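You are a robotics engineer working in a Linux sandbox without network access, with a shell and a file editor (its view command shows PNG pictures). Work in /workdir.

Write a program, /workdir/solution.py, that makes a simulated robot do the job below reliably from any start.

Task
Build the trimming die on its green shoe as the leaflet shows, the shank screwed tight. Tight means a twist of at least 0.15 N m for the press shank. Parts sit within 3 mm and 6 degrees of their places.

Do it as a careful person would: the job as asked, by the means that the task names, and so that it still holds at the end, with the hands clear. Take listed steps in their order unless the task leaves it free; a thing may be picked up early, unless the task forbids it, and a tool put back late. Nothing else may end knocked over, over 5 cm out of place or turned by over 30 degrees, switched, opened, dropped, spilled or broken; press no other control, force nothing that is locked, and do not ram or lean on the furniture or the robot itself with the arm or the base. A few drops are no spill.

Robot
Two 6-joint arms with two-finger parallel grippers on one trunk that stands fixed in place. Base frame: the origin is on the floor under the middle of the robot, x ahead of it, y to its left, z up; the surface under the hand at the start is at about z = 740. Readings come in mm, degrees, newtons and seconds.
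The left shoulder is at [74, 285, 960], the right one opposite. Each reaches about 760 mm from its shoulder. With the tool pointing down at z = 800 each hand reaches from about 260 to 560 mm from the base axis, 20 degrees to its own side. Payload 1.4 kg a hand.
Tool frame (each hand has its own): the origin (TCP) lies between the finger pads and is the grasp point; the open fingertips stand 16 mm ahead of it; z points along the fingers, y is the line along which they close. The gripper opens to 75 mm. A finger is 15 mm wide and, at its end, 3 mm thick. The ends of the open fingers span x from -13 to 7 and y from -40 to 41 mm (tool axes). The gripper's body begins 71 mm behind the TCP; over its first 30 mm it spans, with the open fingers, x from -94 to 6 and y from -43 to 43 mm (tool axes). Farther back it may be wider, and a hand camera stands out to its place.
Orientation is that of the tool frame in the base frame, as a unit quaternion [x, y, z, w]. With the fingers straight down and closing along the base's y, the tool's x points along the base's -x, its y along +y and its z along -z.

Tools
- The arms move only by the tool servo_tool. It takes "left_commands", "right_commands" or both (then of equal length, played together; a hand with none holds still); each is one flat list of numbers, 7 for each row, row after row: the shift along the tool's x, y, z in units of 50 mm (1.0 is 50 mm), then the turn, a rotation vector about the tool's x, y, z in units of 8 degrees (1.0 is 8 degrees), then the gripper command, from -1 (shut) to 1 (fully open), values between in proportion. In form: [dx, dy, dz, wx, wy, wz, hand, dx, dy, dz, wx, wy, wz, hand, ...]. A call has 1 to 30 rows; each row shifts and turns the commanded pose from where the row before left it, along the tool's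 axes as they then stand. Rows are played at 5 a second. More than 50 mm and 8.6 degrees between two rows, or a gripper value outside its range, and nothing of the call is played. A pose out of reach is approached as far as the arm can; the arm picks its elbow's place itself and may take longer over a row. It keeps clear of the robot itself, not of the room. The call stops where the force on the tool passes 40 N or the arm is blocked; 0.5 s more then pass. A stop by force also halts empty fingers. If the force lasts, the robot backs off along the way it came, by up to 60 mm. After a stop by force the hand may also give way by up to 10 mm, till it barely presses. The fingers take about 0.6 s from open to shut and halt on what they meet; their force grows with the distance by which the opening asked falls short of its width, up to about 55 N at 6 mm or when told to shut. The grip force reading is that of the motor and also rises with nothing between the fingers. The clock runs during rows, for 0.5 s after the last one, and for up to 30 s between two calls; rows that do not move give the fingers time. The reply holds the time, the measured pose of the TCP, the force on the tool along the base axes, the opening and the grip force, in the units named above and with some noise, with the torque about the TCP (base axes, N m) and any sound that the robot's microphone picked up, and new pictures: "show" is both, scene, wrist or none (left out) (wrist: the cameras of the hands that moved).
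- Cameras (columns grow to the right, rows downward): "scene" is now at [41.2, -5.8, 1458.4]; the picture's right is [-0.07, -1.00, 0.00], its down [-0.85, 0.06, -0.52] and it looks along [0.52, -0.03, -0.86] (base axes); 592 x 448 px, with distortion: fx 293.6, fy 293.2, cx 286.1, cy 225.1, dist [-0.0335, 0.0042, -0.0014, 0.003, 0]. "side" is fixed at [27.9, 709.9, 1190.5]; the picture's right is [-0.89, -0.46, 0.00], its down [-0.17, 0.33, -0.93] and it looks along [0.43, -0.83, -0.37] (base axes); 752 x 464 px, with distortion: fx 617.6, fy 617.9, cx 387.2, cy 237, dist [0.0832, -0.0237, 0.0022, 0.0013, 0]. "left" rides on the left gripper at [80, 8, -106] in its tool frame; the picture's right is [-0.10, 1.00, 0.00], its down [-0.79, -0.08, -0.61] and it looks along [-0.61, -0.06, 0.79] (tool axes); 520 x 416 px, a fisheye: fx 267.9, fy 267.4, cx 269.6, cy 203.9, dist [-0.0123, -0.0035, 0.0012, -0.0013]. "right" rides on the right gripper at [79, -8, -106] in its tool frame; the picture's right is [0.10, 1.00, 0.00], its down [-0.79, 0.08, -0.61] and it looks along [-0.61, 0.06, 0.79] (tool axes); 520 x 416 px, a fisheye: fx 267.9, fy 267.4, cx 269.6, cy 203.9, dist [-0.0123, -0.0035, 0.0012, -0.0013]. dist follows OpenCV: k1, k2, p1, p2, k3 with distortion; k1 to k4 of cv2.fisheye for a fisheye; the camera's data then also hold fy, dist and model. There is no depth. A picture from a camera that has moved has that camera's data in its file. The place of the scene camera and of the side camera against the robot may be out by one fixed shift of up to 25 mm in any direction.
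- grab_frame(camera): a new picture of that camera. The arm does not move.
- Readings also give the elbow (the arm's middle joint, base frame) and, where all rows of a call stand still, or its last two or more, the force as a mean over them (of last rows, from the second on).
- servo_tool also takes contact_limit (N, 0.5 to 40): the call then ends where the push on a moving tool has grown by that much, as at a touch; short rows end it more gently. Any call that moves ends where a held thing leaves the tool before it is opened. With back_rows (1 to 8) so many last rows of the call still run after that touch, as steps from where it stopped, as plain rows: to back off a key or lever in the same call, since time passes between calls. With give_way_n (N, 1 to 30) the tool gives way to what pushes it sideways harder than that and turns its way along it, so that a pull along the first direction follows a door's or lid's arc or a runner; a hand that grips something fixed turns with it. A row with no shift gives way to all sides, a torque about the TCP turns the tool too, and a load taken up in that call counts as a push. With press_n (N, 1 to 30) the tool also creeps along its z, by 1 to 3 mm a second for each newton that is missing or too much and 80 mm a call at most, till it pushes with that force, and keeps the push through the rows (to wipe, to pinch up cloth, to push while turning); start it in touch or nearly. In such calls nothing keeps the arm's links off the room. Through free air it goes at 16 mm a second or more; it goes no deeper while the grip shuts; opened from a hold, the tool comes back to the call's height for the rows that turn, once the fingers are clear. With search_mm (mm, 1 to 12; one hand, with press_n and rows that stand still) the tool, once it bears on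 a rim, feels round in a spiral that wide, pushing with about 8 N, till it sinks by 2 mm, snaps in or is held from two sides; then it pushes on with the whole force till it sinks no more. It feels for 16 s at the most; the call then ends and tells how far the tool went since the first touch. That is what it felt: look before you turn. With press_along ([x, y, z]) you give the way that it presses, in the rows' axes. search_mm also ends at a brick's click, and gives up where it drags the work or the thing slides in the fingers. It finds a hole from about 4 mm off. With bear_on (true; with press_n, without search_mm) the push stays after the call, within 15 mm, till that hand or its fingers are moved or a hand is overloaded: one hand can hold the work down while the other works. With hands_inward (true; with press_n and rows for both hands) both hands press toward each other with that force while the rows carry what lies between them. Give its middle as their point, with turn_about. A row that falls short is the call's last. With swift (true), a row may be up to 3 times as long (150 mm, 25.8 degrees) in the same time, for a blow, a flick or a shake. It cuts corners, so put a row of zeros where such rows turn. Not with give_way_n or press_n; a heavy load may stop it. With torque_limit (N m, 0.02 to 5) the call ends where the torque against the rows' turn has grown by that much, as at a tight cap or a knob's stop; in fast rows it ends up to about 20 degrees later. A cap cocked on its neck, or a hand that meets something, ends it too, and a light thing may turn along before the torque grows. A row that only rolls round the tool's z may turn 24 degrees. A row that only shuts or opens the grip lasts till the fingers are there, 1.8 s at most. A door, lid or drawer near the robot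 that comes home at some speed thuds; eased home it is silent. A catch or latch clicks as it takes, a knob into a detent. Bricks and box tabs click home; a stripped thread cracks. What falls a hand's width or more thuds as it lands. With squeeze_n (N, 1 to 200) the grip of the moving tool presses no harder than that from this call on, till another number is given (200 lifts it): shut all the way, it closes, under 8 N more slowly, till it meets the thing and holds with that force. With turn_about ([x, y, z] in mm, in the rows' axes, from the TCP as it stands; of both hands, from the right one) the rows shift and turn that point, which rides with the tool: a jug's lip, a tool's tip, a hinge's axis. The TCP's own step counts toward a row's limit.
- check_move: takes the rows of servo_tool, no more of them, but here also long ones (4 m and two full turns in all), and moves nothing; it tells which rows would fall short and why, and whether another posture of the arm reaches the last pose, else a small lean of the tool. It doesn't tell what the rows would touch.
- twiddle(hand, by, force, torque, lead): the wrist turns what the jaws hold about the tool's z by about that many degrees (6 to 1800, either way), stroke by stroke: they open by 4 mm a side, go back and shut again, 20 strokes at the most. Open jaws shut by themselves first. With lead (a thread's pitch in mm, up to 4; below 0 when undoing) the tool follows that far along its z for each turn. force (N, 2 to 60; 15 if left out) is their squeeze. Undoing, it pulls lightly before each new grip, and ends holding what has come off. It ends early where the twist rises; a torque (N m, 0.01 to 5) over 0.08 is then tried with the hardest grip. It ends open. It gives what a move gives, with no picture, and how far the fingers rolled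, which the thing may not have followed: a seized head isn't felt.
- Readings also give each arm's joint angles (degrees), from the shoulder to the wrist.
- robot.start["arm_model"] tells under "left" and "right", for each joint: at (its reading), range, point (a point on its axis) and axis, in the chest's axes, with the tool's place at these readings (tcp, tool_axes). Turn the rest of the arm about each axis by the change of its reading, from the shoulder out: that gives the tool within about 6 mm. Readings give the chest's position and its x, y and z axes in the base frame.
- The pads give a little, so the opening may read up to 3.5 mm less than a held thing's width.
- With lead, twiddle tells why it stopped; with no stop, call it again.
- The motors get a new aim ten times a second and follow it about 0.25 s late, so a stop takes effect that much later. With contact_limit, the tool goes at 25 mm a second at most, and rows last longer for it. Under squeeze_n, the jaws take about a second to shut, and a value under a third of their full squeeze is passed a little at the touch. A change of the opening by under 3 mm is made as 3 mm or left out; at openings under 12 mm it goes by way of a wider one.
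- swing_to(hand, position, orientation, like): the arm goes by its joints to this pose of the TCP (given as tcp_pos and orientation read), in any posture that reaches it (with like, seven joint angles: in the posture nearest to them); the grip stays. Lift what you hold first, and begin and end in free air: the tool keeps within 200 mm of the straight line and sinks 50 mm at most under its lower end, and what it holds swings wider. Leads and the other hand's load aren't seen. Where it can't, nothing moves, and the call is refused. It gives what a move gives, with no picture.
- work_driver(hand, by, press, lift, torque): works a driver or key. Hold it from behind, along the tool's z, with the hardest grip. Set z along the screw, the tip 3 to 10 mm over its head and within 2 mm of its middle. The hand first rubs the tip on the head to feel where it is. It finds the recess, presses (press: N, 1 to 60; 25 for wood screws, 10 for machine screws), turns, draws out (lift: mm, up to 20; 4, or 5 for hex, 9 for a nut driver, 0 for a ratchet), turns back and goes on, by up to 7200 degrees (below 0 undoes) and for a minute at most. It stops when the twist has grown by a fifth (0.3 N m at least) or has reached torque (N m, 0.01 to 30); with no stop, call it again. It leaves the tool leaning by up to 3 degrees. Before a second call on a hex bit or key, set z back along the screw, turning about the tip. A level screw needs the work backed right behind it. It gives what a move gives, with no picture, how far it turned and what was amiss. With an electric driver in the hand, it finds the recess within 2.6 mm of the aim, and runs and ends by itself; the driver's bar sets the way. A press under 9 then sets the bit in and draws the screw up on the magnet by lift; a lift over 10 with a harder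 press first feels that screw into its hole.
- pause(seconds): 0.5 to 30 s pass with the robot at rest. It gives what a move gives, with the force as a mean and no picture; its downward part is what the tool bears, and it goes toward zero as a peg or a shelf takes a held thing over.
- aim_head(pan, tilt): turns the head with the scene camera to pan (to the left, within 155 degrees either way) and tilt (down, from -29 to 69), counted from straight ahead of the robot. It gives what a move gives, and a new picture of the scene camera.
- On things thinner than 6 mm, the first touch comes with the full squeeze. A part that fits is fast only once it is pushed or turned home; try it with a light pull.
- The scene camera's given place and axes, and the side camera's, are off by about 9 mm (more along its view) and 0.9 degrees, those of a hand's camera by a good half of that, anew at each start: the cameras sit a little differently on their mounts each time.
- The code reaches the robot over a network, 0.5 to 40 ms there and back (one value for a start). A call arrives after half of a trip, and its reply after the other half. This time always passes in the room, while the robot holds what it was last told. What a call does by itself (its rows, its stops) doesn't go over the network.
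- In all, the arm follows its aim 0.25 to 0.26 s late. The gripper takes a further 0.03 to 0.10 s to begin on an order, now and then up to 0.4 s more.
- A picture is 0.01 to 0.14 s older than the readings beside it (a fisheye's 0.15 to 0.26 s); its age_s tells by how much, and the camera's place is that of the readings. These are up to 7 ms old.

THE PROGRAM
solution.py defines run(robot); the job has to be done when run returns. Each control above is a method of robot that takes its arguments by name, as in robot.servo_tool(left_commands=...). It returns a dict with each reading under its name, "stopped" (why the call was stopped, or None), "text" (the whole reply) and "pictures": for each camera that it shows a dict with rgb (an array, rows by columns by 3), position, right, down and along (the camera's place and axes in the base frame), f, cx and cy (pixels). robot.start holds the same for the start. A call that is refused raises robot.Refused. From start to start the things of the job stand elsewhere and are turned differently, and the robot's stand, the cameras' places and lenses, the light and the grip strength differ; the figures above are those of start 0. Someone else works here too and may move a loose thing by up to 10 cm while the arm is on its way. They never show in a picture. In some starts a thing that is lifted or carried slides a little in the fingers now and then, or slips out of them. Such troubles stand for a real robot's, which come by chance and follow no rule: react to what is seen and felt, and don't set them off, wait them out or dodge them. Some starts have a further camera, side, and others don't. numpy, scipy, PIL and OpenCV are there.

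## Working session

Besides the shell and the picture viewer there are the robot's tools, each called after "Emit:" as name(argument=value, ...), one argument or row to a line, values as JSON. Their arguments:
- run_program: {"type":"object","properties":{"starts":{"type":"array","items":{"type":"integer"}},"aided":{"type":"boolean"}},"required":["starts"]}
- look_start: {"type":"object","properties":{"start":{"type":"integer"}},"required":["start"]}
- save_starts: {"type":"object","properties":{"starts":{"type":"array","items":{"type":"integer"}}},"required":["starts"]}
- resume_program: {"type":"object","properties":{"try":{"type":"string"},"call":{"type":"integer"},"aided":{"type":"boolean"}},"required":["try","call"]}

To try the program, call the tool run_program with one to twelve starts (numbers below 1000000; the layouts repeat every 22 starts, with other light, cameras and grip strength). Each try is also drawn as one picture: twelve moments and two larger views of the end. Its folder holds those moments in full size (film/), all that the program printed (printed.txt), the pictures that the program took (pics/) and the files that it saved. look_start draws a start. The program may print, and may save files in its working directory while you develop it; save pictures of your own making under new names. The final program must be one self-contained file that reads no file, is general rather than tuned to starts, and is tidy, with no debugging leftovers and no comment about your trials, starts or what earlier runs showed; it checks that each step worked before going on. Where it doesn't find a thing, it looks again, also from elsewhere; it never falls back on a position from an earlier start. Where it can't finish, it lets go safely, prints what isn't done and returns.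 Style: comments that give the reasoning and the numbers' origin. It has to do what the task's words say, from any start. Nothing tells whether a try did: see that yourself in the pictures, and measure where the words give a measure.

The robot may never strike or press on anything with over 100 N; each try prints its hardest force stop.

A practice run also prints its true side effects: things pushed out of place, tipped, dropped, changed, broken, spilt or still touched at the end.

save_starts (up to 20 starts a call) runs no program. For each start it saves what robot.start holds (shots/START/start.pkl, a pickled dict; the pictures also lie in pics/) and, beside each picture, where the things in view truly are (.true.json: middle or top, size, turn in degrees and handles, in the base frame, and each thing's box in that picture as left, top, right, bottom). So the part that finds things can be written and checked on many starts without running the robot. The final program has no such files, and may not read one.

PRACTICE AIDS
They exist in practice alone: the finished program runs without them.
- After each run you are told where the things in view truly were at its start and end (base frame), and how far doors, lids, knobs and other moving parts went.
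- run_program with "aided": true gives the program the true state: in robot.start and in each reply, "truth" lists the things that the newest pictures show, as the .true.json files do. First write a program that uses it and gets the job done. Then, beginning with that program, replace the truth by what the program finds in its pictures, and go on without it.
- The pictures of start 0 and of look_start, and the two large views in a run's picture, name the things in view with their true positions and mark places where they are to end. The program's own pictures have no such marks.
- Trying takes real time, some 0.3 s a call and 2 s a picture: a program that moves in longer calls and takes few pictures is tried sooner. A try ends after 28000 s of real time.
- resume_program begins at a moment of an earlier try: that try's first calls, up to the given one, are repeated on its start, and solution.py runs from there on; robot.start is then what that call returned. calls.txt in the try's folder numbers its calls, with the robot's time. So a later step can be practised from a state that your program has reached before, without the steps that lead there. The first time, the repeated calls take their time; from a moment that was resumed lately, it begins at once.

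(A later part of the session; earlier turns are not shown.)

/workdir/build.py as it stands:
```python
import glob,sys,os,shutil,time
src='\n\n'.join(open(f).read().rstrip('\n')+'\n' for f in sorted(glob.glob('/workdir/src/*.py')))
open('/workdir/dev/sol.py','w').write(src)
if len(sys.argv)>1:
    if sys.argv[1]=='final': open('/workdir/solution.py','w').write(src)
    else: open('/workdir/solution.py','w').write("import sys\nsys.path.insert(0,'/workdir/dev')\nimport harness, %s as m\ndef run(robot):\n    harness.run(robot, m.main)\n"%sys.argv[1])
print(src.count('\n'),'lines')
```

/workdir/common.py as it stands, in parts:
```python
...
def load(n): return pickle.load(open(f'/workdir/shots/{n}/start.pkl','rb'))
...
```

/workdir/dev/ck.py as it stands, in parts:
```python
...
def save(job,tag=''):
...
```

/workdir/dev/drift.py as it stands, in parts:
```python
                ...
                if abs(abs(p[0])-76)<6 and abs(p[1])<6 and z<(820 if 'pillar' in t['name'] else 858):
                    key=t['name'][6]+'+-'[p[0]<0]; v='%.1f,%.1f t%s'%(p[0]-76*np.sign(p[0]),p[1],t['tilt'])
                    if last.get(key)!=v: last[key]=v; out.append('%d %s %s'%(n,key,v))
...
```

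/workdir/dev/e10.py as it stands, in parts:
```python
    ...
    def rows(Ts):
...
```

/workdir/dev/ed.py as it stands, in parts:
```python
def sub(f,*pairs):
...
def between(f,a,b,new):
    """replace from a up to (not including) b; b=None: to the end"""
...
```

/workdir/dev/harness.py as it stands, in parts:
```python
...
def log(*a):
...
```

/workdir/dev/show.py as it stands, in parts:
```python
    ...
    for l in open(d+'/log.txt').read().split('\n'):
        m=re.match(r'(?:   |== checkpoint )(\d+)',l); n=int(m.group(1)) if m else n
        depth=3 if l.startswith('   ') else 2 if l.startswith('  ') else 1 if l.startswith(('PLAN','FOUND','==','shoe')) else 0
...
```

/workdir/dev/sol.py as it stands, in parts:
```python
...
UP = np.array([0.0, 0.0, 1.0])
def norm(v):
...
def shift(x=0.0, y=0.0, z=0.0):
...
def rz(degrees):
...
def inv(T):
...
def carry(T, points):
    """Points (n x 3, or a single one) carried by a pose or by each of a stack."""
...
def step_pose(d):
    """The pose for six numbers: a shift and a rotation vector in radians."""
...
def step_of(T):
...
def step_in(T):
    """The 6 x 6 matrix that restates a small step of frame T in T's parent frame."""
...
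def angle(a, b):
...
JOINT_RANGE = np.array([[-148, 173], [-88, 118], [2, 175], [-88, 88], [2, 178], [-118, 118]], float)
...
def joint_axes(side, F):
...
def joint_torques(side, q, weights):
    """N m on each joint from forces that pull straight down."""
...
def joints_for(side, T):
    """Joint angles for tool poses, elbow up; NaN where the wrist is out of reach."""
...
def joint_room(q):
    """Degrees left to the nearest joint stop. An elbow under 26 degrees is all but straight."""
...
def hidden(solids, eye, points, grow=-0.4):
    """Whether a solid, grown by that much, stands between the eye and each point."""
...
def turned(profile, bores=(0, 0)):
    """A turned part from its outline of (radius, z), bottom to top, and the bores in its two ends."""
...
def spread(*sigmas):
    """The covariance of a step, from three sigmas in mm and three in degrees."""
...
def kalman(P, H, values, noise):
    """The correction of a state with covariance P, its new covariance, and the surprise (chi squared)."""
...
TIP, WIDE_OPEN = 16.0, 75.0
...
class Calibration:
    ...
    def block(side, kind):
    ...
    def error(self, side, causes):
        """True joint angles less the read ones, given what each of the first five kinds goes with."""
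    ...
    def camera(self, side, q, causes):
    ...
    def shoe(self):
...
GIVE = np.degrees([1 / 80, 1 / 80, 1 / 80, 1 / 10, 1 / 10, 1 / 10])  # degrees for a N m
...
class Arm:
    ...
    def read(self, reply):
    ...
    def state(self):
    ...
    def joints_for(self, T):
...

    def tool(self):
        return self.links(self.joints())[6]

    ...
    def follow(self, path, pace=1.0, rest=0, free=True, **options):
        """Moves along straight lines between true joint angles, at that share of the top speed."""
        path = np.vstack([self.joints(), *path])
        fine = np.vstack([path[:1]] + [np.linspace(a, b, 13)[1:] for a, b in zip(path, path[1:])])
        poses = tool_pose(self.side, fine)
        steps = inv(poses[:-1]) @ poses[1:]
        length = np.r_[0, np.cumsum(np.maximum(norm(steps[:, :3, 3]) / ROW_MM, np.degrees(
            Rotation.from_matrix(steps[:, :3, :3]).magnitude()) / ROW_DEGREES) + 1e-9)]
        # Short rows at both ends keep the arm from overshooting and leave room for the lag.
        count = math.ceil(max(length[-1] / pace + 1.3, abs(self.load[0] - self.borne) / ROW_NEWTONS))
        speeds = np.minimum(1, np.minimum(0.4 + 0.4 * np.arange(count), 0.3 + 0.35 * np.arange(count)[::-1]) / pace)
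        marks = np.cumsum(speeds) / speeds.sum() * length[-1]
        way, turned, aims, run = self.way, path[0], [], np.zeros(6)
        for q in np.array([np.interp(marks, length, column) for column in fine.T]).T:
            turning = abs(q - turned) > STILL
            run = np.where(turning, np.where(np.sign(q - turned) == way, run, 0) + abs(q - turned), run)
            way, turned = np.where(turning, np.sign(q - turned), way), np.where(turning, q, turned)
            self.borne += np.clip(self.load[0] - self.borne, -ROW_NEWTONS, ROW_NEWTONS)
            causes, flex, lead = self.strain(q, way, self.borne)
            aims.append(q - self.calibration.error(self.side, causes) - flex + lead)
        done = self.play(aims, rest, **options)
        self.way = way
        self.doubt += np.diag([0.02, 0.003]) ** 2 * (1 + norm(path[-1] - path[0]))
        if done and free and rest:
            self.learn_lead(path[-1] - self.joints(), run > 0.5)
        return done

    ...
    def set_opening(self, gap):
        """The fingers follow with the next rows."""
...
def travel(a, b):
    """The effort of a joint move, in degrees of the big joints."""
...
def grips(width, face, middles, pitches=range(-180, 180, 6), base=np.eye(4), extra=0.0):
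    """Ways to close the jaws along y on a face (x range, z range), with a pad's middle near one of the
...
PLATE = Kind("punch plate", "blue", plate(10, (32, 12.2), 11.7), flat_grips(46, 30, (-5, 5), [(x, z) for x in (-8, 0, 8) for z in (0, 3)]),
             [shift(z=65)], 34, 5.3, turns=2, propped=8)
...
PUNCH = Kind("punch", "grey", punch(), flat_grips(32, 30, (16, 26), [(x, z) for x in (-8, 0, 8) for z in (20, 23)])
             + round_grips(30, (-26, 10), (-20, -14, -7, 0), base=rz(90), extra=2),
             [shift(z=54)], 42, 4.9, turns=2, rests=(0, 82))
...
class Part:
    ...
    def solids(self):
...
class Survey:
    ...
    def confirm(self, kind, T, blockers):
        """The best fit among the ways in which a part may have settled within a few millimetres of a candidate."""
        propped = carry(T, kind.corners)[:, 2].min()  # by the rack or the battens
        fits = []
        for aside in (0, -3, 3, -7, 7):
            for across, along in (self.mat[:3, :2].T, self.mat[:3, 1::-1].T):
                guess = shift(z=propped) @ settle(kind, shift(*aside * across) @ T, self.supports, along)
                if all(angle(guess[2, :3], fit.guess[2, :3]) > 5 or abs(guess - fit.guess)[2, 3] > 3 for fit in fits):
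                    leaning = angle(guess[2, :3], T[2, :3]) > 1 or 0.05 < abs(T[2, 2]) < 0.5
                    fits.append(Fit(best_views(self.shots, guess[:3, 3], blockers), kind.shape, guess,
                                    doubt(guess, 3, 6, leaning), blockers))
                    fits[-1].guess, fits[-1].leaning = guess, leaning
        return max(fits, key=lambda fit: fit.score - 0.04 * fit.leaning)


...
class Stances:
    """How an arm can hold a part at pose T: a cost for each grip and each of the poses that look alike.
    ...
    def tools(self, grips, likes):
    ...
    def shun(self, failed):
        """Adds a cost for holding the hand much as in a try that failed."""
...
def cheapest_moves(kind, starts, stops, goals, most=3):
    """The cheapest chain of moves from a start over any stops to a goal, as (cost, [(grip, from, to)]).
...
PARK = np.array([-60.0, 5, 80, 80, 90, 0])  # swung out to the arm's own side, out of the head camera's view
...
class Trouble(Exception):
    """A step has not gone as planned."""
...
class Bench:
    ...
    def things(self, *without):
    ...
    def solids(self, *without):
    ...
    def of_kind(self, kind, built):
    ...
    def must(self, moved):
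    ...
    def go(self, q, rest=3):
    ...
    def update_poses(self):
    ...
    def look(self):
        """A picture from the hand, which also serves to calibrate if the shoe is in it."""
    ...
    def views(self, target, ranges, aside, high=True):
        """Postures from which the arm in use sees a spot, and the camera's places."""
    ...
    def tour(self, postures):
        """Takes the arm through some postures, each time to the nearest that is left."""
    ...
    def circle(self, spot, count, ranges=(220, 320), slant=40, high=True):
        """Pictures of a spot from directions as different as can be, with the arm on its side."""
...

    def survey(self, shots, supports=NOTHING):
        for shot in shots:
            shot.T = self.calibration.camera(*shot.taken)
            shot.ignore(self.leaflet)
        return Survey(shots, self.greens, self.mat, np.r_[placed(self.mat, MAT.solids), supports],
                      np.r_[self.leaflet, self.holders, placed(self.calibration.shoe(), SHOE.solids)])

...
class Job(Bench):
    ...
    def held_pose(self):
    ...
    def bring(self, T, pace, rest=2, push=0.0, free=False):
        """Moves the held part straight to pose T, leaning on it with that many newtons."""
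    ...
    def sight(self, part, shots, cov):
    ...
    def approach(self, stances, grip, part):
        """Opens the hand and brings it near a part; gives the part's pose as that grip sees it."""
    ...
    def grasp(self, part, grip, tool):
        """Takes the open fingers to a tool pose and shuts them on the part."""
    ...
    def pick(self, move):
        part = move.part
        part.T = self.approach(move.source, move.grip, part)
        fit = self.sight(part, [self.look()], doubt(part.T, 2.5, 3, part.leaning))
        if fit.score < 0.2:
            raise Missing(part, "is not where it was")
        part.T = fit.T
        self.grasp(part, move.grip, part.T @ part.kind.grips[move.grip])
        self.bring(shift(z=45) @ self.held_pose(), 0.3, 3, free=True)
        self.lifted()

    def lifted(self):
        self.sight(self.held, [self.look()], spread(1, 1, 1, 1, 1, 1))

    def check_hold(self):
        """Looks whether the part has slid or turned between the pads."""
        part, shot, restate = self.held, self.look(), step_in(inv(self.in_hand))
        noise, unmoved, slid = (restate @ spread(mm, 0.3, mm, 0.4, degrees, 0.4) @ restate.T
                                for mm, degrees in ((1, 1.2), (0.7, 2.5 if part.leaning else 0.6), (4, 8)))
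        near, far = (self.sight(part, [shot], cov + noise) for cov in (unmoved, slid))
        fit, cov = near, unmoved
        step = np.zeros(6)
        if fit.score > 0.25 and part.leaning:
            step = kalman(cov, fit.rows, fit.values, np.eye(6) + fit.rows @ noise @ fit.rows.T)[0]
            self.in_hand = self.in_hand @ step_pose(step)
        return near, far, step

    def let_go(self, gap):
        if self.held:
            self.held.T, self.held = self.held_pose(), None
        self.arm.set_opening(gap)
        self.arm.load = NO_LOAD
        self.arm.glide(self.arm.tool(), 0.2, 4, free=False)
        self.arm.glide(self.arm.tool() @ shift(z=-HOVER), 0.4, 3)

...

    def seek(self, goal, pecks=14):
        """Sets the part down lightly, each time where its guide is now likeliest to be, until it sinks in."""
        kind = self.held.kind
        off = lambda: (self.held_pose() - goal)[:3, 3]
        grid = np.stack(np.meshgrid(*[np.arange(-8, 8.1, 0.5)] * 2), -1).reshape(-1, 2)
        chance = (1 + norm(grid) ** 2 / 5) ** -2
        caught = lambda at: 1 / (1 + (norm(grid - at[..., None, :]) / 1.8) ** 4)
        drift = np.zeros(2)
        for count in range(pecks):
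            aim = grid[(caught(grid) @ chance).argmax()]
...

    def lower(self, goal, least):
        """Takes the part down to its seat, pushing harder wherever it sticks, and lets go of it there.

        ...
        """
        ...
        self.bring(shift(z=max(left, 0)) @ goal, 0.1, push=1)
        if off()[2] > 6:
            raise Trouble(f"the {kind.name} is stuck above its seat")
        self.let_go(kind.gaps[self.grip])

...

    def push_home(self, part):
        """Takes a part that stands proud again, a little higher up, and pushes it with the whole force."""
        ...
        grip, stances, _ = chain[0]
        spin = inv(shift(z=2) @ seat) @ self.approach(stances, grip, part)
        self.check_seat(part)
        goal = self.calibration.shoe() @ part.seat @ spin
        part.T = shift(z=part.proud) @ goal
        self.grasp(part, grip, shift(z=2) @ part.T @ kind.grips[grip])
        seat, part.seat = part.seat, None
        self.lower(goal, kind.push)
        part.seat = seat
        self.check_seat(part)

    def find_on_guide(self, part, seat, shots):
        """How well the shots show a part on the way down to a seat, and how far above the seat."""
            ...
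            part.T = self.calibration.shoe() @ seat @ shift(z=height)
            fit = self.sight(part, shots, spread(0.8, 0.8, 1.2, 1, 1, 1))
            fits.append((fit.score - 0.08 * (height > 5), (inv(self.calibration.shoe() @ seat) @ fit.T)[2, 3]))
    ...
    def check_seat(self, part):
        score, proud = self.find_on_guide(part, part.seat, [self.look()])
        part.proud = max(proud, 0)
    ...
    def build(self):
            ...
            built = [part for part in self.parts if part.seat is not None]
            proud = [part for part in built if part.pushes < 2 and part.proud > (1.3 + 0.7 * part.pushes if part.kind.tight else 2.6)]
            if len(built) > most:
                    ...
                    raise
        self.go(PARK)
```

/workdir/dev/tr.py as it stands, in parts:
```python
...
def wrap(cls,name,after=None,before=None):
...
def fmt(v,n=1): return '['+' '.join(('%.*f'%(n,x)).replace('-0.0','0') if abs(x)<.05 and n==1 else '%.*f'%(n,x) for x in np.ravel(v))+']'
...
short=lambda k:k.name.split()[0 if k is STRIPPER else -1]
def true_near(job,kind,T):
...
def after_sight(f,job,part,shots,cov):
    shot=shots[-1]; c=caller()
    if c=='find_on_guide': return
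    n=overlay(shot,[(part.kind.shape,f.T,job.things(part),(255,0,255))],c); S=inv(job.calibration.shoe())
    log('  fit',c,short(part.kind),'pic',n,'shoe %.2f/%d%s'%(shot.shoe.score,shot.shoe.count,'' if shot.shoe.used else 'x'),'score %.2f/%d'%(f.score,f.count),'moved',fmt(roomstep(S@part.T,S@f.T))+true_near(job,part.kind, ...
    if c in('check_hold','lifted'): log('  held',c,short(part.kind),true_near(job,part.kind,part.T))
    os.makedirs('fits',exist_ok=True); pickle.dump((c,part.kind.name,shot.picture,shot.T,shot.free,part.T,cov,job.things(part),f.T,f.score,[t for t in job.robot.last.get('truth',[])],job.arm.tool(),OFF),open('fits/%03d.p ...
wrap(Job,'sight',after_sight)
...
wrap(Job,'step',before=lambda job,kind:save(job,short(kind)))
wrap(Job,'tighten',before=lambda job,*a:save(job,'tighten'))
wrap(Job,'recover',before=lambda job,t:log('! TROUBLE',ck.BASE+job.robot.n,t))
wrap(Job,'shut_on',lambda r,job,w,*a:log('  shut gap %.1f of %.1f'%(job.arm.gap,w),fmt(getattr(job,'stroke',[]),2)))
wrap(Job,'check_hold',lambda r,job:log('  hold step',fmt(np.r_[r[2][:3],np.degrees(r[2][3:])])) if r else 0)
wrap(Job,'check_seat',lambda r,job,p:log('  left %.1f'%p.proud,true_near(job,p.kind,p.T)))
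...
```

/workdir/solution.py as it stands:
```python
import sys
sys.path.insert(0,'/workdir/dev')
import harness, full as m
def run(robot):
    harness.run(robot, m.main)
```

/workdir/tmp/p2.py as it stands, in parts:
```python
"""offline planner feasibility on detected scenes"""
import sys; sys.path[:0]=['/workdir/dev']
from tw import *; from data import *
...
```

```bash
cd /workdir && sed -i "s/'+-'\[p\[0\]<0\]/'+-'[int(p[0]<0)]/; s/%.1f,%.1f t%s/%.0f,%.0f t%s/" dev/drift.py; python3 dev/drift.py 032_start7; python3 dev/drift.py 032_start13;  grep "== " runs/032_start13/log.txt | tail -9 | tr '\n' ' ' | sed 's/== checkpoint//g'; python3 dev/show.py 032_start7 3 650 714 | cut -c1-130 | grep -E "shut|tighten" | awk 'NR%4==1 || NR>52'
```

```text
_start7 309 p+ 0,-0 t0 | 333 p- 0,0 t1 | 334 p- 0,0 t0 | 341 p- 0,1 t0 | 343 p- 0,0 t0 | 359 p+ 1,-0 t1 | 360 p+ 0,-1 t1 | 361 p+ 1,-0 t1 | 363 p+ 0,-0 t1 | 367 p+ 0,-0 t0 | 390 p+ -1,-0 t0 | 392 p- -1,0 t0 | 408 p- 0,-1 t1 | 409 p- 1,0 t1 | 410 p- 0,-1 t1 | 411 p- -1,0 t0 | 414 p- 0,-1 t1 | 415 p- 0,0 t0 | 431 p- -1,0 t0 | 433 p- -1,-1 t1 | 433 p+ -1,-0 t1 | 434 p- 0,0 t1 | 434 p+ 0,-0 t0 | 436 p- 0,0 t0 | 454 p- -1,-1 t1 | 456 p- 0,-1 t1 | 457 p- 0,0 t1 | 477 p+ 0,-1 t2 | 478 p- 0,0 t0 | 484 p+ 0,-0 t1 | 522 p- 0,0 t1 | 522 b- 0,-1 t2 | 528 b- 0,-1 t1 | 536 p- 0,0 t0 | 536 b- -1,-1 t1 | 539 p+ 0,-0 t0 | 542 p- -1,0 t0 | 542 b- -1,-1 t0 | 562 p- 0,0 t0 | 562 p+ 0,-1 t2 | 562 b- 0,-1 t0 | 564 p- 0,0 t1 | 564 b+ 1,-3 t3 | 564 b- 1,-1 t0 | 566 b- 1,0 t0 | 568 p- 0,0 t0 | 568 b+ 1,-2 t1 | 569 b+ 1,-2 t0 | 572 p+ 0,-1 t1 | 572 b- 0,0 t0 | 604 b+ 0,-2 t0 | 605 b+ 1,-2 t0 | 621 b+ 0,-2 t0 | 633 b+ 0,-1 t0 | 636 b+ 0,-2 t0 | 645 b+ 0,-1 t0 | 673 p+ 0,-0 t1 | 682 p+ 0,-1 t1 | 683 p+ 0,-0 t1 | 686 p+ 0,-1 t1 | 690 p- 0,1 t0 | 690 b+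 0,-3 t0 | 690 p+ 0,-1 t2 | 690 b- 0,1 t0 | 694 p- 1,1 t1 | 694 b+ 1,-3 t0 | 694 p+ 1,-1 t2 | 694 b- 1,1 t0 | 698 b- 1,2 t0 | 702 p- 0,1 t1 | 706 p- 0,2 t1 | 706 p+ 0,-1 t2 | 706 b- 0,3 t0 | 710 b+ 0,-3 t0
start13 367 p+ 0,1 t1 | 368 p+ 0,-0 t0 | 371 p+ 0,1 t1 | 373 p+ 0,-0 t0 | 389 p- 0,0 t0 | 410 p+ 1,-0 t1 | 413 p+ 0,-0 t0 | 426 p+ 0,-1 t1 | 427 p+ 0,-0 t1 | 428 p+ 0,-0 t0 | 431 p+ 0,1 t0 | 445 p- 0,0 t1 | 446 p- 0,-1 t1 | 451 p- 0,0 t0 | 453 p- 0,0 t1 | 454 p- 0,0 t0 | 470 p- 0,0 t1 | 470 p+ 0,-0 t1 | 471 p- 0,0 t0 | 471 p+ 0,-0 t0 | 472 p+ 0,-0 t1 | 473 p+ 0,1 t0 | 474 p- 0,1 t0 | 474 p+ 0,-0 t0 | 475 p- 0,0 t0 | 495 p- 0,0 t1 | 497 p- 0,1 t0 | 517 p- 0,0 t0 | 517 p+ 1,-1 t1 | 518 p+ 1,-0 t1 | 519 p+ 0,-0 t1 | 520 p- 0,1 t0 | 520 p+ 0,-0 t0 | 522 p+ 1,-0 t1 | 523 p+ 0,-0 t0 | 539 p- 0,0 t1 | 540 p- 0,1 t0 | 557 p- 0,0 t0 | 558 p- 0,-1 t1 | 563 b- -1,-2 t1 | 564 p+ 0,1 t0 | 584 b- -1,-2 t0 | 599 p+ 0,-0 t0 | 600 p+ 1,-1 t1 | 601 b- 0,-2 t0 | 602 b- 1,-2 t0 | 602 p+ 0,-1 t1 | 602 b+ 1,-2 t0 | 604 p+ 0,-0 t1 | 604 b+ 1,-1 t0 | 610 b- 1,-1 t0 | 627 b- 1,-2 t0 | 629 b- 1,-1 t0 | 631 p- 0,0 t1 | 666 p- 0,-1 t1 | 667 b- 1,-2 t0 | 689 b- 1,-1 t0 | 693 p- 0,0 t1 | 694 p- 0,-1 t1 | 697 p- 0,0 t1 | 709 b+ 0,-1 t0 | 713 b- 0,-1 t0 | 717 p- 0,2 t2 | 717 b- 0,3 t0 | 717 p+ 0,-1 t1 | 717 b+ 0,-2 t0
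 479 spring t=824  503 spring t=859  525 plate t=897  546 bush t=933  587 bush t=996  613 punch t=1038  636 shank t=1078  653 shank t=1114  672 tighten t=1145 == 650 tighten t=1111
 shut gap 24.1 of 25.0 []
 shut gap 24.4 of 25.0 [0.00 135.00 0.04 0.05]
 shut gap 24.1 of 25.0 [1.00 135.00 0.04 0.01]
 shut gap 24.4 of 25.0 [2.00 135.00 0.04 0.03]
 shut gap 24.1 of 25.0 [3.00 135.00 0.04 0.07]
 shut gap 24.4 of 25.0 [4.00 135.00 0.04 0.04]
 shut gap 24.1 of 25.0 [5.00 135.00 0.04 0.05]
 shut gap 24.4 of 25.0 [6.00 135.00 0.04 0.09]
 shut gap 24.2 of 25.0 [7.00 135.00 0.04 0.22]
 shut gap 24.1 of 25.0 [8.00 135.00 0.04 0.18]
 shut gap 24.1 of 25.0 [9.00 135.00 0.04 0.17]
 shut gap 24.2 of 25.0 [10.00 135.00 0.04 0.22]
 shut gap 23.9 of 25.0 [11.00 135.00 0.04 0.16]
 706 l tighten at [-3.8 1.3 107.0] miss [-5.4 1.7 -0.7 1.2 0.8 2.0] load -2 F [-5 -1 0] gap 23.8 
 707 l tighten at [-3.6 1.2 106.5] miss [0.2 -0.1 -0.5 0.2 0.0 -0.3] load 0 F [-3 2 -1] gap 36.8 
 708 l tighten at [-0.5 0.3 108.2] miss [0.4 -1.1 0.6 -0.1 -0.2 0.1] load 0 F [-3 2 -1] gap 36.8 
 shut gap 23.9 of 25.0 [12.00 135.00 0.04 0.37]
 710 l tighten at [-3.1 1.2 109.0] miss [-4.7 1.6 1.4 0.6 1.2 1.7] load -2 F [-5 0 0] gap 23.8 
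 711 l tighten at [-2.9 2.9 106.2] miss [0.2 1.7 -2.8 0.9 -0.1 -0.1] load 0 F [-4 2 -1] gap 36.8 
```

```bash
cd /workdir && sed -n 1,258p src/a_geom.py | grep -v "^$"; grep -n "joint_room" src/*.py | grep -v a_geom | cut -c1-140
```

```text
import math
from collections import namedtuple
import cv2
import numpy as np
from scipy.spatial import ConvexHull
from scipy.spatial.transform import Rotation
cv2.setNumThreads(1)
# ---------------------------------------------------------------------------
# Poses. Lengths are in mm and angles in degrees unless a name says otherwise.
# A pose is a 4 x 4 matrix; most helpers also take stacks of them.
# ---------------------------------------------------------------------------
UP = np.array([0.0, 0.0, 1.0])
def norm(v):
    return np.linalg.norm(v, axis=-1)
def unit(v):
    v = np.asarray(v, float)
    return v / (norm(v)[..., None] + 1e-12)
def shift(x=0.0, y=0.0, z=0.0):
    x, y, z = np.broadcast_arrays(x, y, z)
    T = np.zeros(x.shape + (4, 4)) + np.eye(4)
    T[..., 0, 3], T[..., 1, 3], T[..., 2, 3] = x, y, z
    return T
def about(axis, degrees):
    a = np.radians(degrees)
    i, j = (axis + 1) % 3, (axis + 2) % 3
    T = np.zeros(np.shape(a) + (4, 4)) + np.eye(4)
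    T[..., i, i] = T[..., j, j] = np.cos(a)
    T[..., j, i] = np.sin(a)
    T[..., i, j] = -np.sin(a)
    return T
def rx(degrees):
    return about(0, degrees)
def ry(degrees):
    return about(1, degrees)
def rz(degrees):
    return about(2, degrees)
def pose(R, p):
    T = np.eye(4)
    T[:3, :3], T[:3, 3] = R, p
    return T
def moved_to(T, p):
    """The same orientation at another place."""
    T = np.array(T)
    T[..., :3, 3] = p
    return T
def inv(T):
    out = np.array(T)
    out[..., :3, :3] = np.swapaxes(T[..., :3, :3], -1, -2)
    out[..., :3, 3] = -(T[..., None, :3, 3] @ T[..., :3, :3])[..., 0, :]
    return out
def carry(T, points):
    """Points (n x 3, or a single one) carried by a pose or by each of a stack."""
    points = np.asarray(points, float)
    if points.ndim == 1:
        return T[..., :3, :3] @ points + T[..., :3, 3]
    return points @ np.swapaxes(T[..., :3, :3], -1, -2) + T[..., None, :3, 3]
def step_pose(d):
    """The pose for six numbers: a shift and a rotation vector in radians."""
    return pose(cv2.Rodrigues(np.array(d[3:], float))[0], d[:3])
def step_of(T):
    return np.r_[T[:3, 3], Rotation.from_matrix(T[:3, :3]).as_rotvec()]
def step_in(T):
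    """The 6 x 6 matrix that restates a small step of frame T in T's parent frame."""
    R = T[:3, :3]
    return np.block([[R, np.cross(T[:3, 3], R.T).T], [np.zeros((3, 3)), R]])
def angle(a, b):
    return np.degrees(np.arccos(np.clip(np.sum(unit(a) * unit(b), -1), -1, 1)))
def heading(v):
    return np.degrees(np.arctan2(v[..., 1], v[..., 0]))
def turn_onto(a, b):
    """The shortest turn that takes direction a to direction b."""
    axis = np.cross(a, b)
    return step_pose(np.r_[0, 0, 0, unit(axis) * math.radians(angle(a, b))])
# ---------------------------------------------------------------------------
# Arm kinematics. The link lengths are those of robot.start["arm_model"] with the
# joints set to right angles; the two arms mirror each other (side is +1 or -1).
# ---------------------------------------------------------------------------
SIDES = {"left": 1, "right": -1}
JOINT_RANGE = np.array([[-148, 173], [-88, 118], [2, 175], [-88, 88], [2, 178], [-118, 118]], float)
UPPER_ARM, FOREARM, WRIST_DROP = 264.0, (245.0, 60.0), 74.0
WRIST = np.array([-44.0, 0.0, -166.3])  # where the last two axes cross, in the tool frame
DOWN = np.diag([-1.0, 1.0, -1.0, 1.0])  # fingers down, the camera on the robot's side
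def arm_base(side):
    return np.array([60.0, 300.0 * side, 960.0])
def links(side, q):
    """The frames after each of the six joints, then the tool's."""
    q = np.moveaxis(np.asarray(q, float), -1, 0)
    F = [shift(*arm_base(side)) @ rz(-side * q[0])]
    F.append(F[-1] @ shift(20) @ ry(q[1]))
    F.append(F[-1] @ shift(z=UPPER_ARM) @ ry(q[2] - 90))
    F.append(F[-1] @ shift(FOREARM[0], 0, FOREARM[1]) @ ry(q[3] - 90))
    F.append(F[-1] @ shift(z=-WRIST_DROP) @ rx(side * (q[4] - 90)))
    F.append(F[-1] @ rz(side * q[5]))
    F.append(F[-1] @ shift(*WRIST) @ DOWN)
    return F
def tool_pose(side, q):
    return links(side, q)[-1]
def joint_axes(side, F):
    return np.array([-side * F[0][:3, 2], F[1][:3, 1], F[2][:3, 1], F[3][:3, 1],
                     side * F[4][:3, 0], side * F[5][:3, 2]])
def jacobian(side, q):
    """The tool's step, in its own axes, for one degree of each joint."""
    F = links(side, q)
    axes, R = joint_axes(side, F), F[6][:3, :3]
    levers = F[6][:3, 3] - np.array([f[:3, 3] for f in F[:6]])
    return np.radians(np.c_[np.cross(axes, levers) @ R, axes @ R].T)
# The links' weights as (link, newtons, middle), from the pushes at which each joint's play flips.
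LINK_WEIGHTS = ((1, 12.8, (0, 0, 132)), (2, 9.8, (120, 0, 50)), (3, 3.9, (0, 0, -55)),
                (4, 3.4, (0, 0, -20)), (5, 11.5, (0, 0, -80)))
def joint_torques(side, q, weights):
    """N m on each joint from forces that pull straight down."""
    F = links(side, q)
    axes, origins, torque = joint_axes(side, F), np.array([f[:3, 3] for f in F[:6]]), np.zeros(6)
    for link, newtons, middle in weights:
        lever = (carry(F[link], middle) - origins) / 1000
        torque[:link + 1] += newtons * (lever[:, 0] * axes[:, 1] - lever[:, 1] * axes[:, 0])[:link + 1]
    return torque
def joints_for(side, T):
    """Joint angles for tool poses, elbow up; NaN where the wrist is out of reach."""
    W = carry(T, WRIST) - arm_base(side)
    swing = heading(W)
    R = rz(-swing) @ T @ DOWN  # what is left is a pitch, a sideways tilt and a roll
    pitch = np.arctan2(R[..., 0, 2], R[..., 2, 2])
    tilt = np.arcsin(np.clip(-R[..., 1, 2], -1, 1))
    roll = np.arctan2(R[..., 1, 0], R[..., 1, 1])
    r = norm(W[..., :2]) - 20 + WRIST_DROP * np.sin(pitch)
    z = W[..., 2] + WRIST_DROP * np.cos(pitch)
    a, b, c = UPPER_ARM, math.hypot(*FOREARM), np.hypot(r, z)
    with np.errstate(invalid="ignore"):
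        shoulder = np.arctan2(r, z) - np.arccos((a * a + c * c - b * b) / (2 * a * c))
        elbow = np.pi - np.arccos((a * a + b * b - c * c) / (2 * a * b)) + math.atan2(FOREARM[1], FOREARM[0])
    rest = np.degrees([shoulder, elbow, pitch - shoulder - elbow + np.pi, np.pi / 2 + side * tilt, side * roll])
    return np.stack([-side * swing, *rest], -1)
def joint_room(q):
    """Degrees left to the nearest joint stop. An elbow under 26 degrees is all but straight."""
    room = np.minimum(q - JOINT_RANGE[:, 0], JOINT_RANGE[:, 1] - q).min(-1)
    return np.nan_to_num(np.minimum(room, (q[..., 2] - 26) / 2), nan=-99.0)
# ---------------------------------------------------------------------------
# Convex solids, as rows of planes (normal, offset). They serve for both
# clearance and line of sight, and all have FACES rows so that they stack.
# ---------------------------------------------------------------------------
FACES = 14
NOTHING = np.zeros((0, FACES, 4))
def solid(planes):
    return np.resize(np.array(planes, float), (FACES, 4))
def box(x, y, z):
    """x, y and z are (low, high) pairs."""
    return solid([(-1, 0, 0, x[0]), (1, 0, 0, -x[1]), (0, -1, 0, y[0]), (0, 1, 0, -y[1]),
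                  (0, 0, -1, z[0]), (0, 0, 1, -z[1])])
def drum(a, z, b=None, x=0.0, y=0.0):
    """An upright round (or, with b, elliptic) prism."""
    t = np.arange(FACES - 2) * 2 * np.pi / (FACES - 2)
    c, s = np.cos(t), np.sin(t)
    reach = 0.985 * np.hypot(a * c, (b or a) * s) + x * c + y * s
    return solid(np.r_[np.c_[c, s, 0 * t, -reach], [(0, 0, -1, z[0]), (0, 0, 1, -z[1])]])
def hull(points):
    return solid(np.unique(ConvexHull(points).equations.round(4), axis=0))
def placed(T, solids):
    return np.asarray(solids) @ inv(T)
def distance_to(solids, points):
    """Signed distance from each point to the nearest solid (a little short near corners)."""
    flat = np.reshape(points, (-1, 3)).astype(np.float32)
    best = np.full(len(flat), 1e3, np.float32)
    if len(solids) and len(flat):
        low, high = flat.min(0), flat.max(0)
        apart = (solids[..., :3] @ ((low + high) / 2) + solids[..., 3]
                 - abs(solids[..., :3]) @ ((high - low) / 2)).max(1)
        for planes in solids[apart < 60].astype(np.float32):
            np.minimum(best, (planes[:, :3] @ flat.T + planes[:, 3:]).max(0), out=best)
    return best.reshape(np.shape(points)[:-1])
def hidden(solids, eye, points, grow=-0.4):
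    """Whether a solid, grown by that much, stands between the eye and each point."""
    if not len(solids):
        return np.zeros(len(points), bool)
    solids = solids.astype(np.float32)
    at_eye = (solids[..., :3] @ eye + solids[..., 3] - grow).astype(np.float32)[..., None]
    at_point = solids[..., :3] @ points.T.astype(np.float32) + solids[..., 3:] - np.float32(grow)
    with np.errstate(divide="ignore", invalid="ignore"):
        crossing = at_eye / (at_eye - at_point)
    enter = np.where(at_eye > 0, np.where(at_point > 0, 2, crossing), 0).max(1)
    leave = np.where((at_eye <= 0) & (at_point > 0), crossing, 1).min(1)
    return (enter < leave).any(0)
src/d_space.py:62:        return [(q, room)] + [(v, margin) for v in raised[joint_room(raised) > 1] if clear(q, v, (room, margin))]
src/d_space.py:95:    good = joint_room(q) > 6
src/g_plan.py:13:    return q if joint_room(q) > 2 else arm.joints_for(shift(*(UP + 0.4 * inward) * height) @ T)
src/g_plan.py:36:        room = np.where(tools[:, 2, 2] < 0.2, joint_room(arm.joints_for(tools)), -1)  # never from below
src/g_plan.py:39:            room[near] = np.minimum(room[near], joint_room(arm.joints_for(shift(z=lift) @ tools[near] @ shift(z=-back))))
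```

```bash
cd /workdir && cat dev/ed.py && cat > tmp/e1.py <<'E'
import sys; sys.path.insert(0,'/workdir/dev')
from ed import *
sub('a_geom','''    return np.array([-side * F[0][:3, 2], F[1][:3, 1], F[2][:3, 1], F[3][:3, 1],
                     side * F[4][:3, 0], side * F[5][:3, 2]])''','''    return np.stack([sign * f[..., :3, k] for f, k, sign in zip(F, (2, 1, 1, 1, 0, 2), (-side, 1, 1, 1, side, side))], -2)''')
sub('a_geom','''    axes, origins, torque = joint_axes(side, F), np.array([f[:3, 3] for f in F[:6]]), np.zeros(6)
    for link, newtons, middle in weights:
        lever = (carry(F[link], middle) - origins) / 1000
        torque[:link + 1] += newtons * (lever[:, 0] * axes[:, 1] - lever[:, 1] * axes[:, 0])[:link + 1]
''','''    axes, origins, torque = joint_axes(side, F), np.stack([f[..., :3, 3] for f in F[:6]], -2), 0
    for link, newtons, middle in weights:
        lever = (carry(F[link], middle)[..., None, :] - origins) / 1000
        torque += newtons * (lever[..., 0] * axes[..., 1] - lever[..., 1] * axes[..., 0]) * (np.arange(6) <= link)
''')
sub('c_arm','''    def tool(self):''','''    def room(self, q, newtons=0.0):
        """Degrees that the commands for true joint angles stay short of the stops, with and without a load."""
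        aim = q - self.calibration.x[self.calibration.block(self.side, 0)]
        room = np.array(joint_room(aim))
        if newtons > 1:
            aim = aim[room > 0]
            lead = GIVE * joint_torques(self.side, aim, [(6, newtons, np.zeros(3))])
            room[room > 0] = np.minimum(room[room > 0], joint_room(aim - lead))
        return room

    def tool(self):''')
sub('c_arm','''            aims.append(q - self.calibration.error(self.side, causes) - flex + lead)''',
'''            aims.append(np.clip(q - self.calibration.error(self.side, causes) - flex + lead, *(JOINT_RANGE + (0.7, -0.7)).T))''')
sub('d_space','raised[joint_room(raised) > 1]','raised[arm.room(raised) > 1]')
sub('d_space','good = joint_room(q) > 6','good = arm.room(q) > 4')
sub('g_plan','return q if joint_room(q) > 2','return q if arm.room(q) > 2')
sub('g_plan','joint_room(arm.joints_for(tools)), -1)','arm.room(arm.joints_for(tools), kind.weight), -1)')
sub('g_plan','joint_room(arm.joints_for(shift(z=lift) @ tools[near] @ shift(z=-back))))','arm.room(arm.joints_for(shift(z=lift) @ tools[near] @ shift(z=-back))))')
between('i_job','    def lifted(self):','    def let_go(','''    def check_hold(self):
        """Looks how the part lies between the pads. It may have slid down, and one that leant may have turned."""
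        part, shot, restate = self.held, self.look(), step_in(inv(self.in_hand))
        noise, cov = (restate @ spread(mm, 0.3, mm, 0.4, degrees, 0.4) @ restate.T
                      for mm, degrees in ((1, 1.2), (0.7, 2.5 if part.leaning else 0.6)))
        T, fits = part.T, {}
        for drop in (0, 4, 7, 10):
            part.T = shift(z=-drop) @ T
            fits[drop] = self.sight(part, [shot], cov + noise)
        drop = max(fits, key=lambda drop: fits[drop].score - 0.1 * (drop > 0))
        self.note_slide(drop)
        fit = fits[drop]
        if fit.score > 0.25 and (part.leaning or drop):
            step = kalman(cov, fit.rows, fit.values, np.eye(6) + fit.rows @ noise @ fit.rows.T)[0]
            self.in_hand = self.in_hand @ step_pose(step)

    def note_slide(self, drop):
        self.in_hand = inv(self.arm.tool()) @ shift(z=-drop) @ self.held_pose()

''')
sub('i_job','''        self.lifted()
''','')
between('i_job','    def seek(','    def lower(','''    def rub(self, T, push):
        """Swirls and twists a flat part on its guides, which have to meet its holes all at once."""
        t = np.linspace(0, 2 * np.pi, 25)
        poses = shift(1.8 * np.sin(t), 1.5 * np.sin(2 * t)) @ T @ rz(1.5 * np.sin(3 * t))
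        self.must(self.arm.follow(self.arm.joints_for(poses @ inv(self.in_hand)), 0.12, 2, free=False))

    def seek(self, goal, pecks=14):
        """Sets the part down lightly, each time where its guide is now likeliest to be, until it sinks in.

        It gives the part's shift from where the guide was thought to be.
        """
        kind = self.held.kind
        off = lambda: (self.held_pose() - goal)[:3, 3]
        grid = np.stack(np.meshgrid(*[np.arange(-8, 8.1, 0.5)] * 2), -1).reshape(-1, 2)
        chance = (1 + norm(grid) ** 2 / 5) ** -2
        caught = lambda at: 1 / (1 + (norm(grid - at[..., None, :]) / 1.8) ** 4)
        drift = np.zeros(2)
        for count in range(pecks):
            aim, low = grid[(caught(grid) @ chance).argmax()], off()[2]
            at = lambda z: shift(*aim - drift, kind.lead + z) @ goal
            self.bring(at(8), 0.25, 1, free=not count)
            if count and off()[2] < low + 3:
                self.bring(at(12), 0.25, 2)
                if off()[2] < low + 3.5:  # it is caught and will not come up
                    return landed / 2
            # A command far below the surface would make the part skid; a push that is fed forward does not.
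            self.bring(at(-1), 0.1, 1)
            landed = off()[:2]
            for step, push in enumerate((3.0, 10.0, 16.0) if kind.round else (3.0, 3.0)):
                before = off()[2]
                if step and not kind.round:
                    self.rub(at(-2), push)
                else:
                    self.bring(at(-2), 0.1, push=push)
                if off()[2] < kind.lead - 4.5:
                    return off()[:2] / 4 + landed / 4
                if step and before - off()[2] < 0.7:
                    break
            if off()[2] > kind.lead + 4.5:  # it lands early, so it hangs lower than was thought
                self.note_slide(off()[2] - kind.lead - 2)
            chance *= 1 - 0.9 * caught((landed + off()[:2]) / 2)
            drift += 0.6 * (landed - aim)
        raise Trouble(f"the {kind.name} did not go in")

''')
sub('i_job','def rub(self, T, push)','def rub(self, T)'); sub('i_job','self.rub(at(-2), push)','self.rub(at(-2))')
sub('i_job','''        if off()[2] > 6:
            raise Trouble(f"the {kind.name} is stuck above its seat")''','''        if off()[2] > max(kind.lead - 6, 10):
            raise Trouble(f"the {kind.name} is stuck at the mouth of its guide")''')
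between('i_job','        spin = inv(shift(z=2) @ seat)','        seat, part.seat = part.seat, None','''        spin = inv(shift(z=2) @ seat) @ self.approach(stances, grip, part)
        self.look()
        goal = self.calibration.shoe() @ part.seat @ spin
        part.T = shift(z=part.proud) @ goal
        self.grasp(part, grip, shift(z=2) @ part.T @ kind.grips[grip])
''')
sub('i_job','''        seat, part.seat = part.seat, None
''','''        seat, part.seat = part.seat, None
        if part.pushes > 2:
            raise Trouble(f"the {kind.name} does not go home and has to come out again")
''')
sub('i_job','fit = self.sight(part, shots, spread(0.8, 0.8, 1.2, 1, 1, 1))','fit = self.sight(part, shots, spread(play, play, 1.5, 1, 1, 1))')
sub('i_job','''        fits = []
        for height''','''        fits, play = [], 0.6 + seat[2, 3] / 80  # the pillars rock by a degree or two
        for height''')
sub('i_job','self.find_on_guide(part, part.seat, [self.look()])','self.find_on_guide(part, part.seat, [self.look()] + self.side_view(part))')
sub('i_job','''if part.pushes < 2 and part.proud > (1.3 + 0.7 * part.pushes if part.kind.tight else 2.6)]''','''if part.proud > (1.5 + 0.6 * part.pushes if part.kind.tight else 2.7)]''')
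sub('h_bench','''    def survey(self''','''    def side_view(self, part):
        """A picture of a built-in part from so low that its height shows, and from another side than the hand's now."""
        self.update_poses()
        self.arm.set_opening(WIDE_OPEN)
        points = carry(part.T, part.kind.points)
        top, others = points[points[:, 2] > points[:, 2].max() - 2], self.things(part)
        spot, eye = top.mean(0), self.calibration.camera(*self.arm.state())[:3, 3]
        q, eyes = self.views(spot, (170, 260), 15, high=False)
        cost = (abs(angle(eyes - spot, UP) - 48) / 4 + np.maximum(45 - angle(eyes - spot, eye - spot), 0) / 5
                + travel(q, self.arm.q) / 25)
        best = np.argsort(cost)[:12]
        cost = [cost[k] + 8 * hidden(others, eyes[k], top + UP).mean() for k in best]
        return [self.look() for _ in self.tour(q[best[np.argsort(cost)[:1]]])]

    def survey(self''')
E
python3 tmp/e1.py && python3 - <<'E'
import re
p='/workdir/dev/tr.py'; s=open(p).read()
s=s.replace("wrap(Job,'check_hold',lambda r,job:log('  hold step',fmt(np.r_[r[2][:3],np.degrees(r[2][3:])])) if r else 0)","wrap(Job,'note_slide',lambda r,job,d:log('! slide %.1f'%d) if d else 0)\nwrap(Job,'check_hold',lambda r,job:log('  held check_hold',short(job.held.kind),true_near(job,job.held.kind,job.held_pose())))")
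s=s.replace("    if c in('check_hold','lifted'): log('  held',c,short(part.kind),true_near(job,part.kind,part.T))\n","")
s=s.replace("    if c=='find_on_guide': return\n","    if c=='find_on_guide': return\n    if c=='check_hold' and sys._getframe(2).f_locals['drop']: return log('  slid?',sys._getframe(2).f_locals['drop'],'%.2f'%f.score)\n")
open(p,'w').write(s)
E
python3 build.py full; cat tmp/p2.py; cat par.sh
```

```text
def sub(f,*pairs):
    f='/workdir/'+f; s=open(f).read()
    for a,b in pairs:
        assert s.count(a)==1,(f,s.count(a),a)
        s=s.replace(a,b)
    open(f,'w').write(s)
def between(f,a,b,new):
    """replace from a up to (not including) b; b=None: to the end"""
    f='/workdir/'+f; s=open(f).read(); assert s.count(a)==1,(f,s.count(a),a); i=s.index(a); j=len(s) if b is None else s.index(b,i+1)
    open(f,'w').write(s[:i]+new+s[j:])
1996 lines
"""offline planner feasibility on detected scenes"""
import sys; sys.path[:0]=['/workdir/dev']
from tw import *; from data import *
def world(n):
    res,mat,bl=pickle.load(open('/workdir/tmp/det%d.pkl'%n,'rb')); job=Job.__new__(Job); c=job.calibration=Calibration(); c.set_shoe(DATA[n]['shoe'],1,1)
    job.arms=[FakeArm(k) for k in SIDES]; job.mat=mat; job.leaflet=bl[1:2]; job.holders=bl[2:]; job.failed=[]; job.held=None
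    job.floor=np.r_[BODY,[box((160,2000),(-2000,2000),(0,TABLE_TOP-BRUSH))],placed(shift(z=-BRUSH)@mat,MAT.solids)]
    job.parts=[Part(NAMES[k],T,l) for k,v in res.items() for T,l in v]; return job
if __name__=='__main__':
  for n in map(int,sys.argv[1:]):
    job=world(n); line='%2d'%n; t0=time.time()
    for kind in KINDS:
        for _ in range(8):
            if not job.free_seats(kind): break
            m=job.plan(kind); nm=kind.name.split()[0 if kind is STRIPPER else -1][:3]
            if m is None:
                p=job.of_kind(kind,False)[0]; line+=' !!%s%s t%.0f'%(nm,p.T[:3,3].round().astype(int).tolist(),angle(p.T[:3,2],UP)); p.seat=job.free_seats(kind)[0]
            elif m.target.seat is None: m.part.T=m.target.poses[m.target.like(m.grip)]; line+=' %s>%.0f'%(nm,m.cost)
            else:
                m.part.seat=m.target.seat
                if m.cost>19: line+=' %s%.0f'%(nm,m.cost)
            job.update_poses()
    print(line,'%.0fs'%(time.time()-t0),flush=True)
#!/bin/bash
# par.sh script n...: runs the script on halves of the arguments
s=$1; shift; a=("$@"); [ $# = 0 ] && a=($(seq 0 21)); h=$(( (${#a[@]}+1)/2 ))
python3 $s "${a[@]:0:h}" > tmp/o1.txt 2>&1 & python3 $s "${a[@]:h}" > tmp/o2.txt 2>&1; wait; cat tmp/o1.txt tmp/o2.txtTraceback (most recent call last):
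  File "/workdir/tmp/e1.py", line 3, in <module>
    sub('a_geom','''    return np.array([-side * F[0][:3, 2], F[1][:3, 1], F[2][:3, 1], F[3][:3, 1],
    ~~~^^^^^^^^^^^^^^^^^^^^^^^^^^^^^^^^^^^^^^^^^^^^^^^^^^^^^^^^^^^^^^^^^^^^^^^^^^^^^^^^^^^^^^^^^^^^^
                         side * F[4][:3, 0], side * F[5][:3, 2]])''','''    return np.stack([sign * f[..., :3, k] for f, k, sign in zip(F, (2, 1, 1, 1, 0, 2), (-side, 1, 1, 1, side, side))], -2)''')
                         ^^^^^^^^^^^^^^^^^^^^^^^^^^^^^^^^^^^^^^^^^^^^^^^^^^^^^^^^^^^^^^^^^^^^^^^^^^^^^^^^^^^^^^^^^^^^^^^^^^^^^^^^^^^^^^^^^^^^^^^^^^^^^^^^^^^^^^^^^^^^^^^^^^^^^^^^^^^^^^^^^^^^^^^^^^^^^
  File "/workdir/dev/ed.py", line 2, in sub
    f='/workdir/'+f; s=open(f).read()
                       ~~~~^^^
FileNotFoundError: [Errno 2] No such file or directory: '/workdir/a_geom'
```

```bash
cd /workdir && cat > dev/ed.py <<'E'
def path(f): return '/workdir/'+(f if '/' in f else 'src/'+f+'.py')
def sub(f,a,b):
    f=path(f); s=open(f).read()
    assert s.count(a)==1,(f,s.count(a),a)
    open(f,'w').write(s.replace(a,b))
def between(f,a,b,new):
    """replace from a up to (not including) b; b=None: to the end"""
    f=path(f); s=open(f).read(); assert s.count(a)==1,(f,s.count(a),a); i=s.index(a); j=len(s) if b is None else s.index(b,i+1)
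    open(f,'w').write(s[:i]+new+s[j:])
E
cp -r src tmp/src_032; python3 tmp/e1.py && python3 - <<'E'
import re
p='/workdir/dev/tr.py'; s=open(p).read()
s=s.replace("wrap(Job,'check_hold',lambda r,job:log('  hold step',fmt(np.r_[r[2][:3],np.degrees(r[2][3:])])) if r else 0)","wrap(Job,'note_slide',lambda r,job,d:log('! slide %.1f'%d) if d else 0)\nwrap(Job,'check_hold',lambda r,job:log('  held check_hold',short(job.held.kind),true_near(job,job.held.kind,job.held_pose())))")
s=s.replace("    if c in('check_hold','lifted'): log('  held',c,short(part.kind),true_near(job,part.kind,part.T))\n","")
s=s.replace("    if c=='find_on_guide': return\n","    if c=='find_on_guide': return\n    if c=='check_hold' and sys._getframe(2).f_locals['drop']: return log('  slid?',sys._getframe(2).f_locals['drop'],'%.2f'%f.score)\n")
open(p,'w').write(s)
E
python3 build.py full; cat dev/tw.py | head -30
```

```text
2039 lines
"""Worlds from the truth (development only)."""
import sys; sys.path[:0]=['/workdir','/workdir/dev']
from harness import *; from sol import *; from common import truth
import sol
NAMES={k.name:k for k in KINDS}
def tpose(t):
    T=shift(*t['centre'])@rz(t['yaw'])
    return T@rx(t['tilt']) if t['tilt']>2 else T
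def fixtures(sp):
    """from the stripper's pose"""
    M=shift(*sp[:2,3])@rz((heading(sp[:3,0])%180)-90)@shift(45,-260)
    out=[box((-235,600),(-900,900),(600,738.5)),box((-175,90),(-405,395),(700,750.5)),box((-5,87),(-360,-172),(700,782)),
         box((-76,76),(199,213),(700,760)),box((-76,76),(307,321),(700,760)),box((-8,8),(206,314),(700,760))]
    return M,placed(M,np.array(out+[solid([(-1,0,0,120),(0,1,0,-215),(0,-1,0,-215),(0,0,1,-960),(-.9,0,.42,120*.9-.42*740)])]))
class FakeArm(Arm):
    def __init__(s,name):
        s.name,s.side,s.calibration=name,SIDES[name],Calibration()
```

```bash
cd /workdir && cat > tmp/e2.py <<'E'
import sys; sys.path.insert(0,'/workdir/dev')
from ed import *
between('i_job','    def push_home(','    def find_on_guide(','''    def take_again(self, part, offset, higher=0.0):
        """Grips a built-in part that is off its seat by that pose; gives the pose that it should have."""
        kind, seat = part.kind, lambda: self.calibration.shoe() @ part.seat
        T = shift(z=higher) @ seat() @ offset
        options = [Stances(arm, kind, T, self.solids(part), 5, kind.spins) for arm in self.arms]
        for stances in options:
            stances.shun(self.failed)
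        cost, chain = cheapest_moves(kind, [options], [], [options])
        if not chain:
            raise Trouble(f"the {kind.name} cannot be taken again")
        grip, stances, _ = chain[0]
        spin = inv(T) @ self.approach(stances, grip, part)
        self.look()
        part.T = seat() @ offset @ spin
        self.grasp(part, grip, shift(z=higher) @ part.T @ kind.grips[grip])
        return seat() @ spin

    def push_home(self, part):
        """Takes a part that stands proud again, a little higher up, and pushes it with the whole force."""
        part.pushes += 1
        goal = self.take_again(part, shift(z=part.proud), 2.0 * part.kind.tight)
        seat, part.seat = part.seat, None
        if part.pushes > 2:
            raise Trouble(f"the {part.kind.name} does not go home and has to come out again")
        self.lower(goal, part.kind.push)
        part.seat = seat
        self.check_seat(part)

    def set_square(self, part):
        """Tightening twists the punch and its plate as far as their play allows; this turns one of them back."""
        level, bias = np.array([1, 1, 0, 0, 0, 1]), np.zeros(6)
        for count in range(4):
            shots = self.circle(part.T[:3, 3], 2, (190, 280))
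            fit = self.sight(part, shots, spread(1.5, 1.5, 0.7, 0.5, 0.5, 3))
            miss = step_of(inv(part.T) @ fit.T) * level
            ends = norm(carry(step_pose(miss), part.kind.corners) - part.kind.corners).max()
            if fit.score < 0.2 or ends < 1.8 or count == 3:
                return
            bias -= 0.7 * miss * (count > 0)  # what is left after a try is an error of the hand's pose
            goal = self.take_again(part, step_pose(miss))
            spin, seat, part.seat = inv(self.calibration.shoe() @ part.seat) @ goal, part.seat, None
            goal, lead = goal @ inv(spin) @ step_pose(bias) @ spin, np.zeros(6)
            try:
                for _ in range(4):
                    self.bring(goal @ step_pose(lead), 0.1, push=part.kind.weight)
                    lead -= 0.8 * step_of(inv(goal) @ self.held_pose()) * level
                self.let_go(part.kind.gaps[self.grip])
            finally:
                part.seat = seat
                self.update_poses()

''')
sub('i_job','''        self.go(PARK)''','''        for kind in (PLATE, PUNCH):
            self.set_square(self.of_kind(kind, built=True)[0])
        self.go(PARK)''')
sub('dev/tr.py',"wrap(Job,'tighten',","wrap(Job,'set_square',before=lambda job,*a:save(job,'square'))\nwrap(Job,'tighten',")
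E
python3 tmp/e2.py; python3 build.py full
```

```text
2071 lines
```

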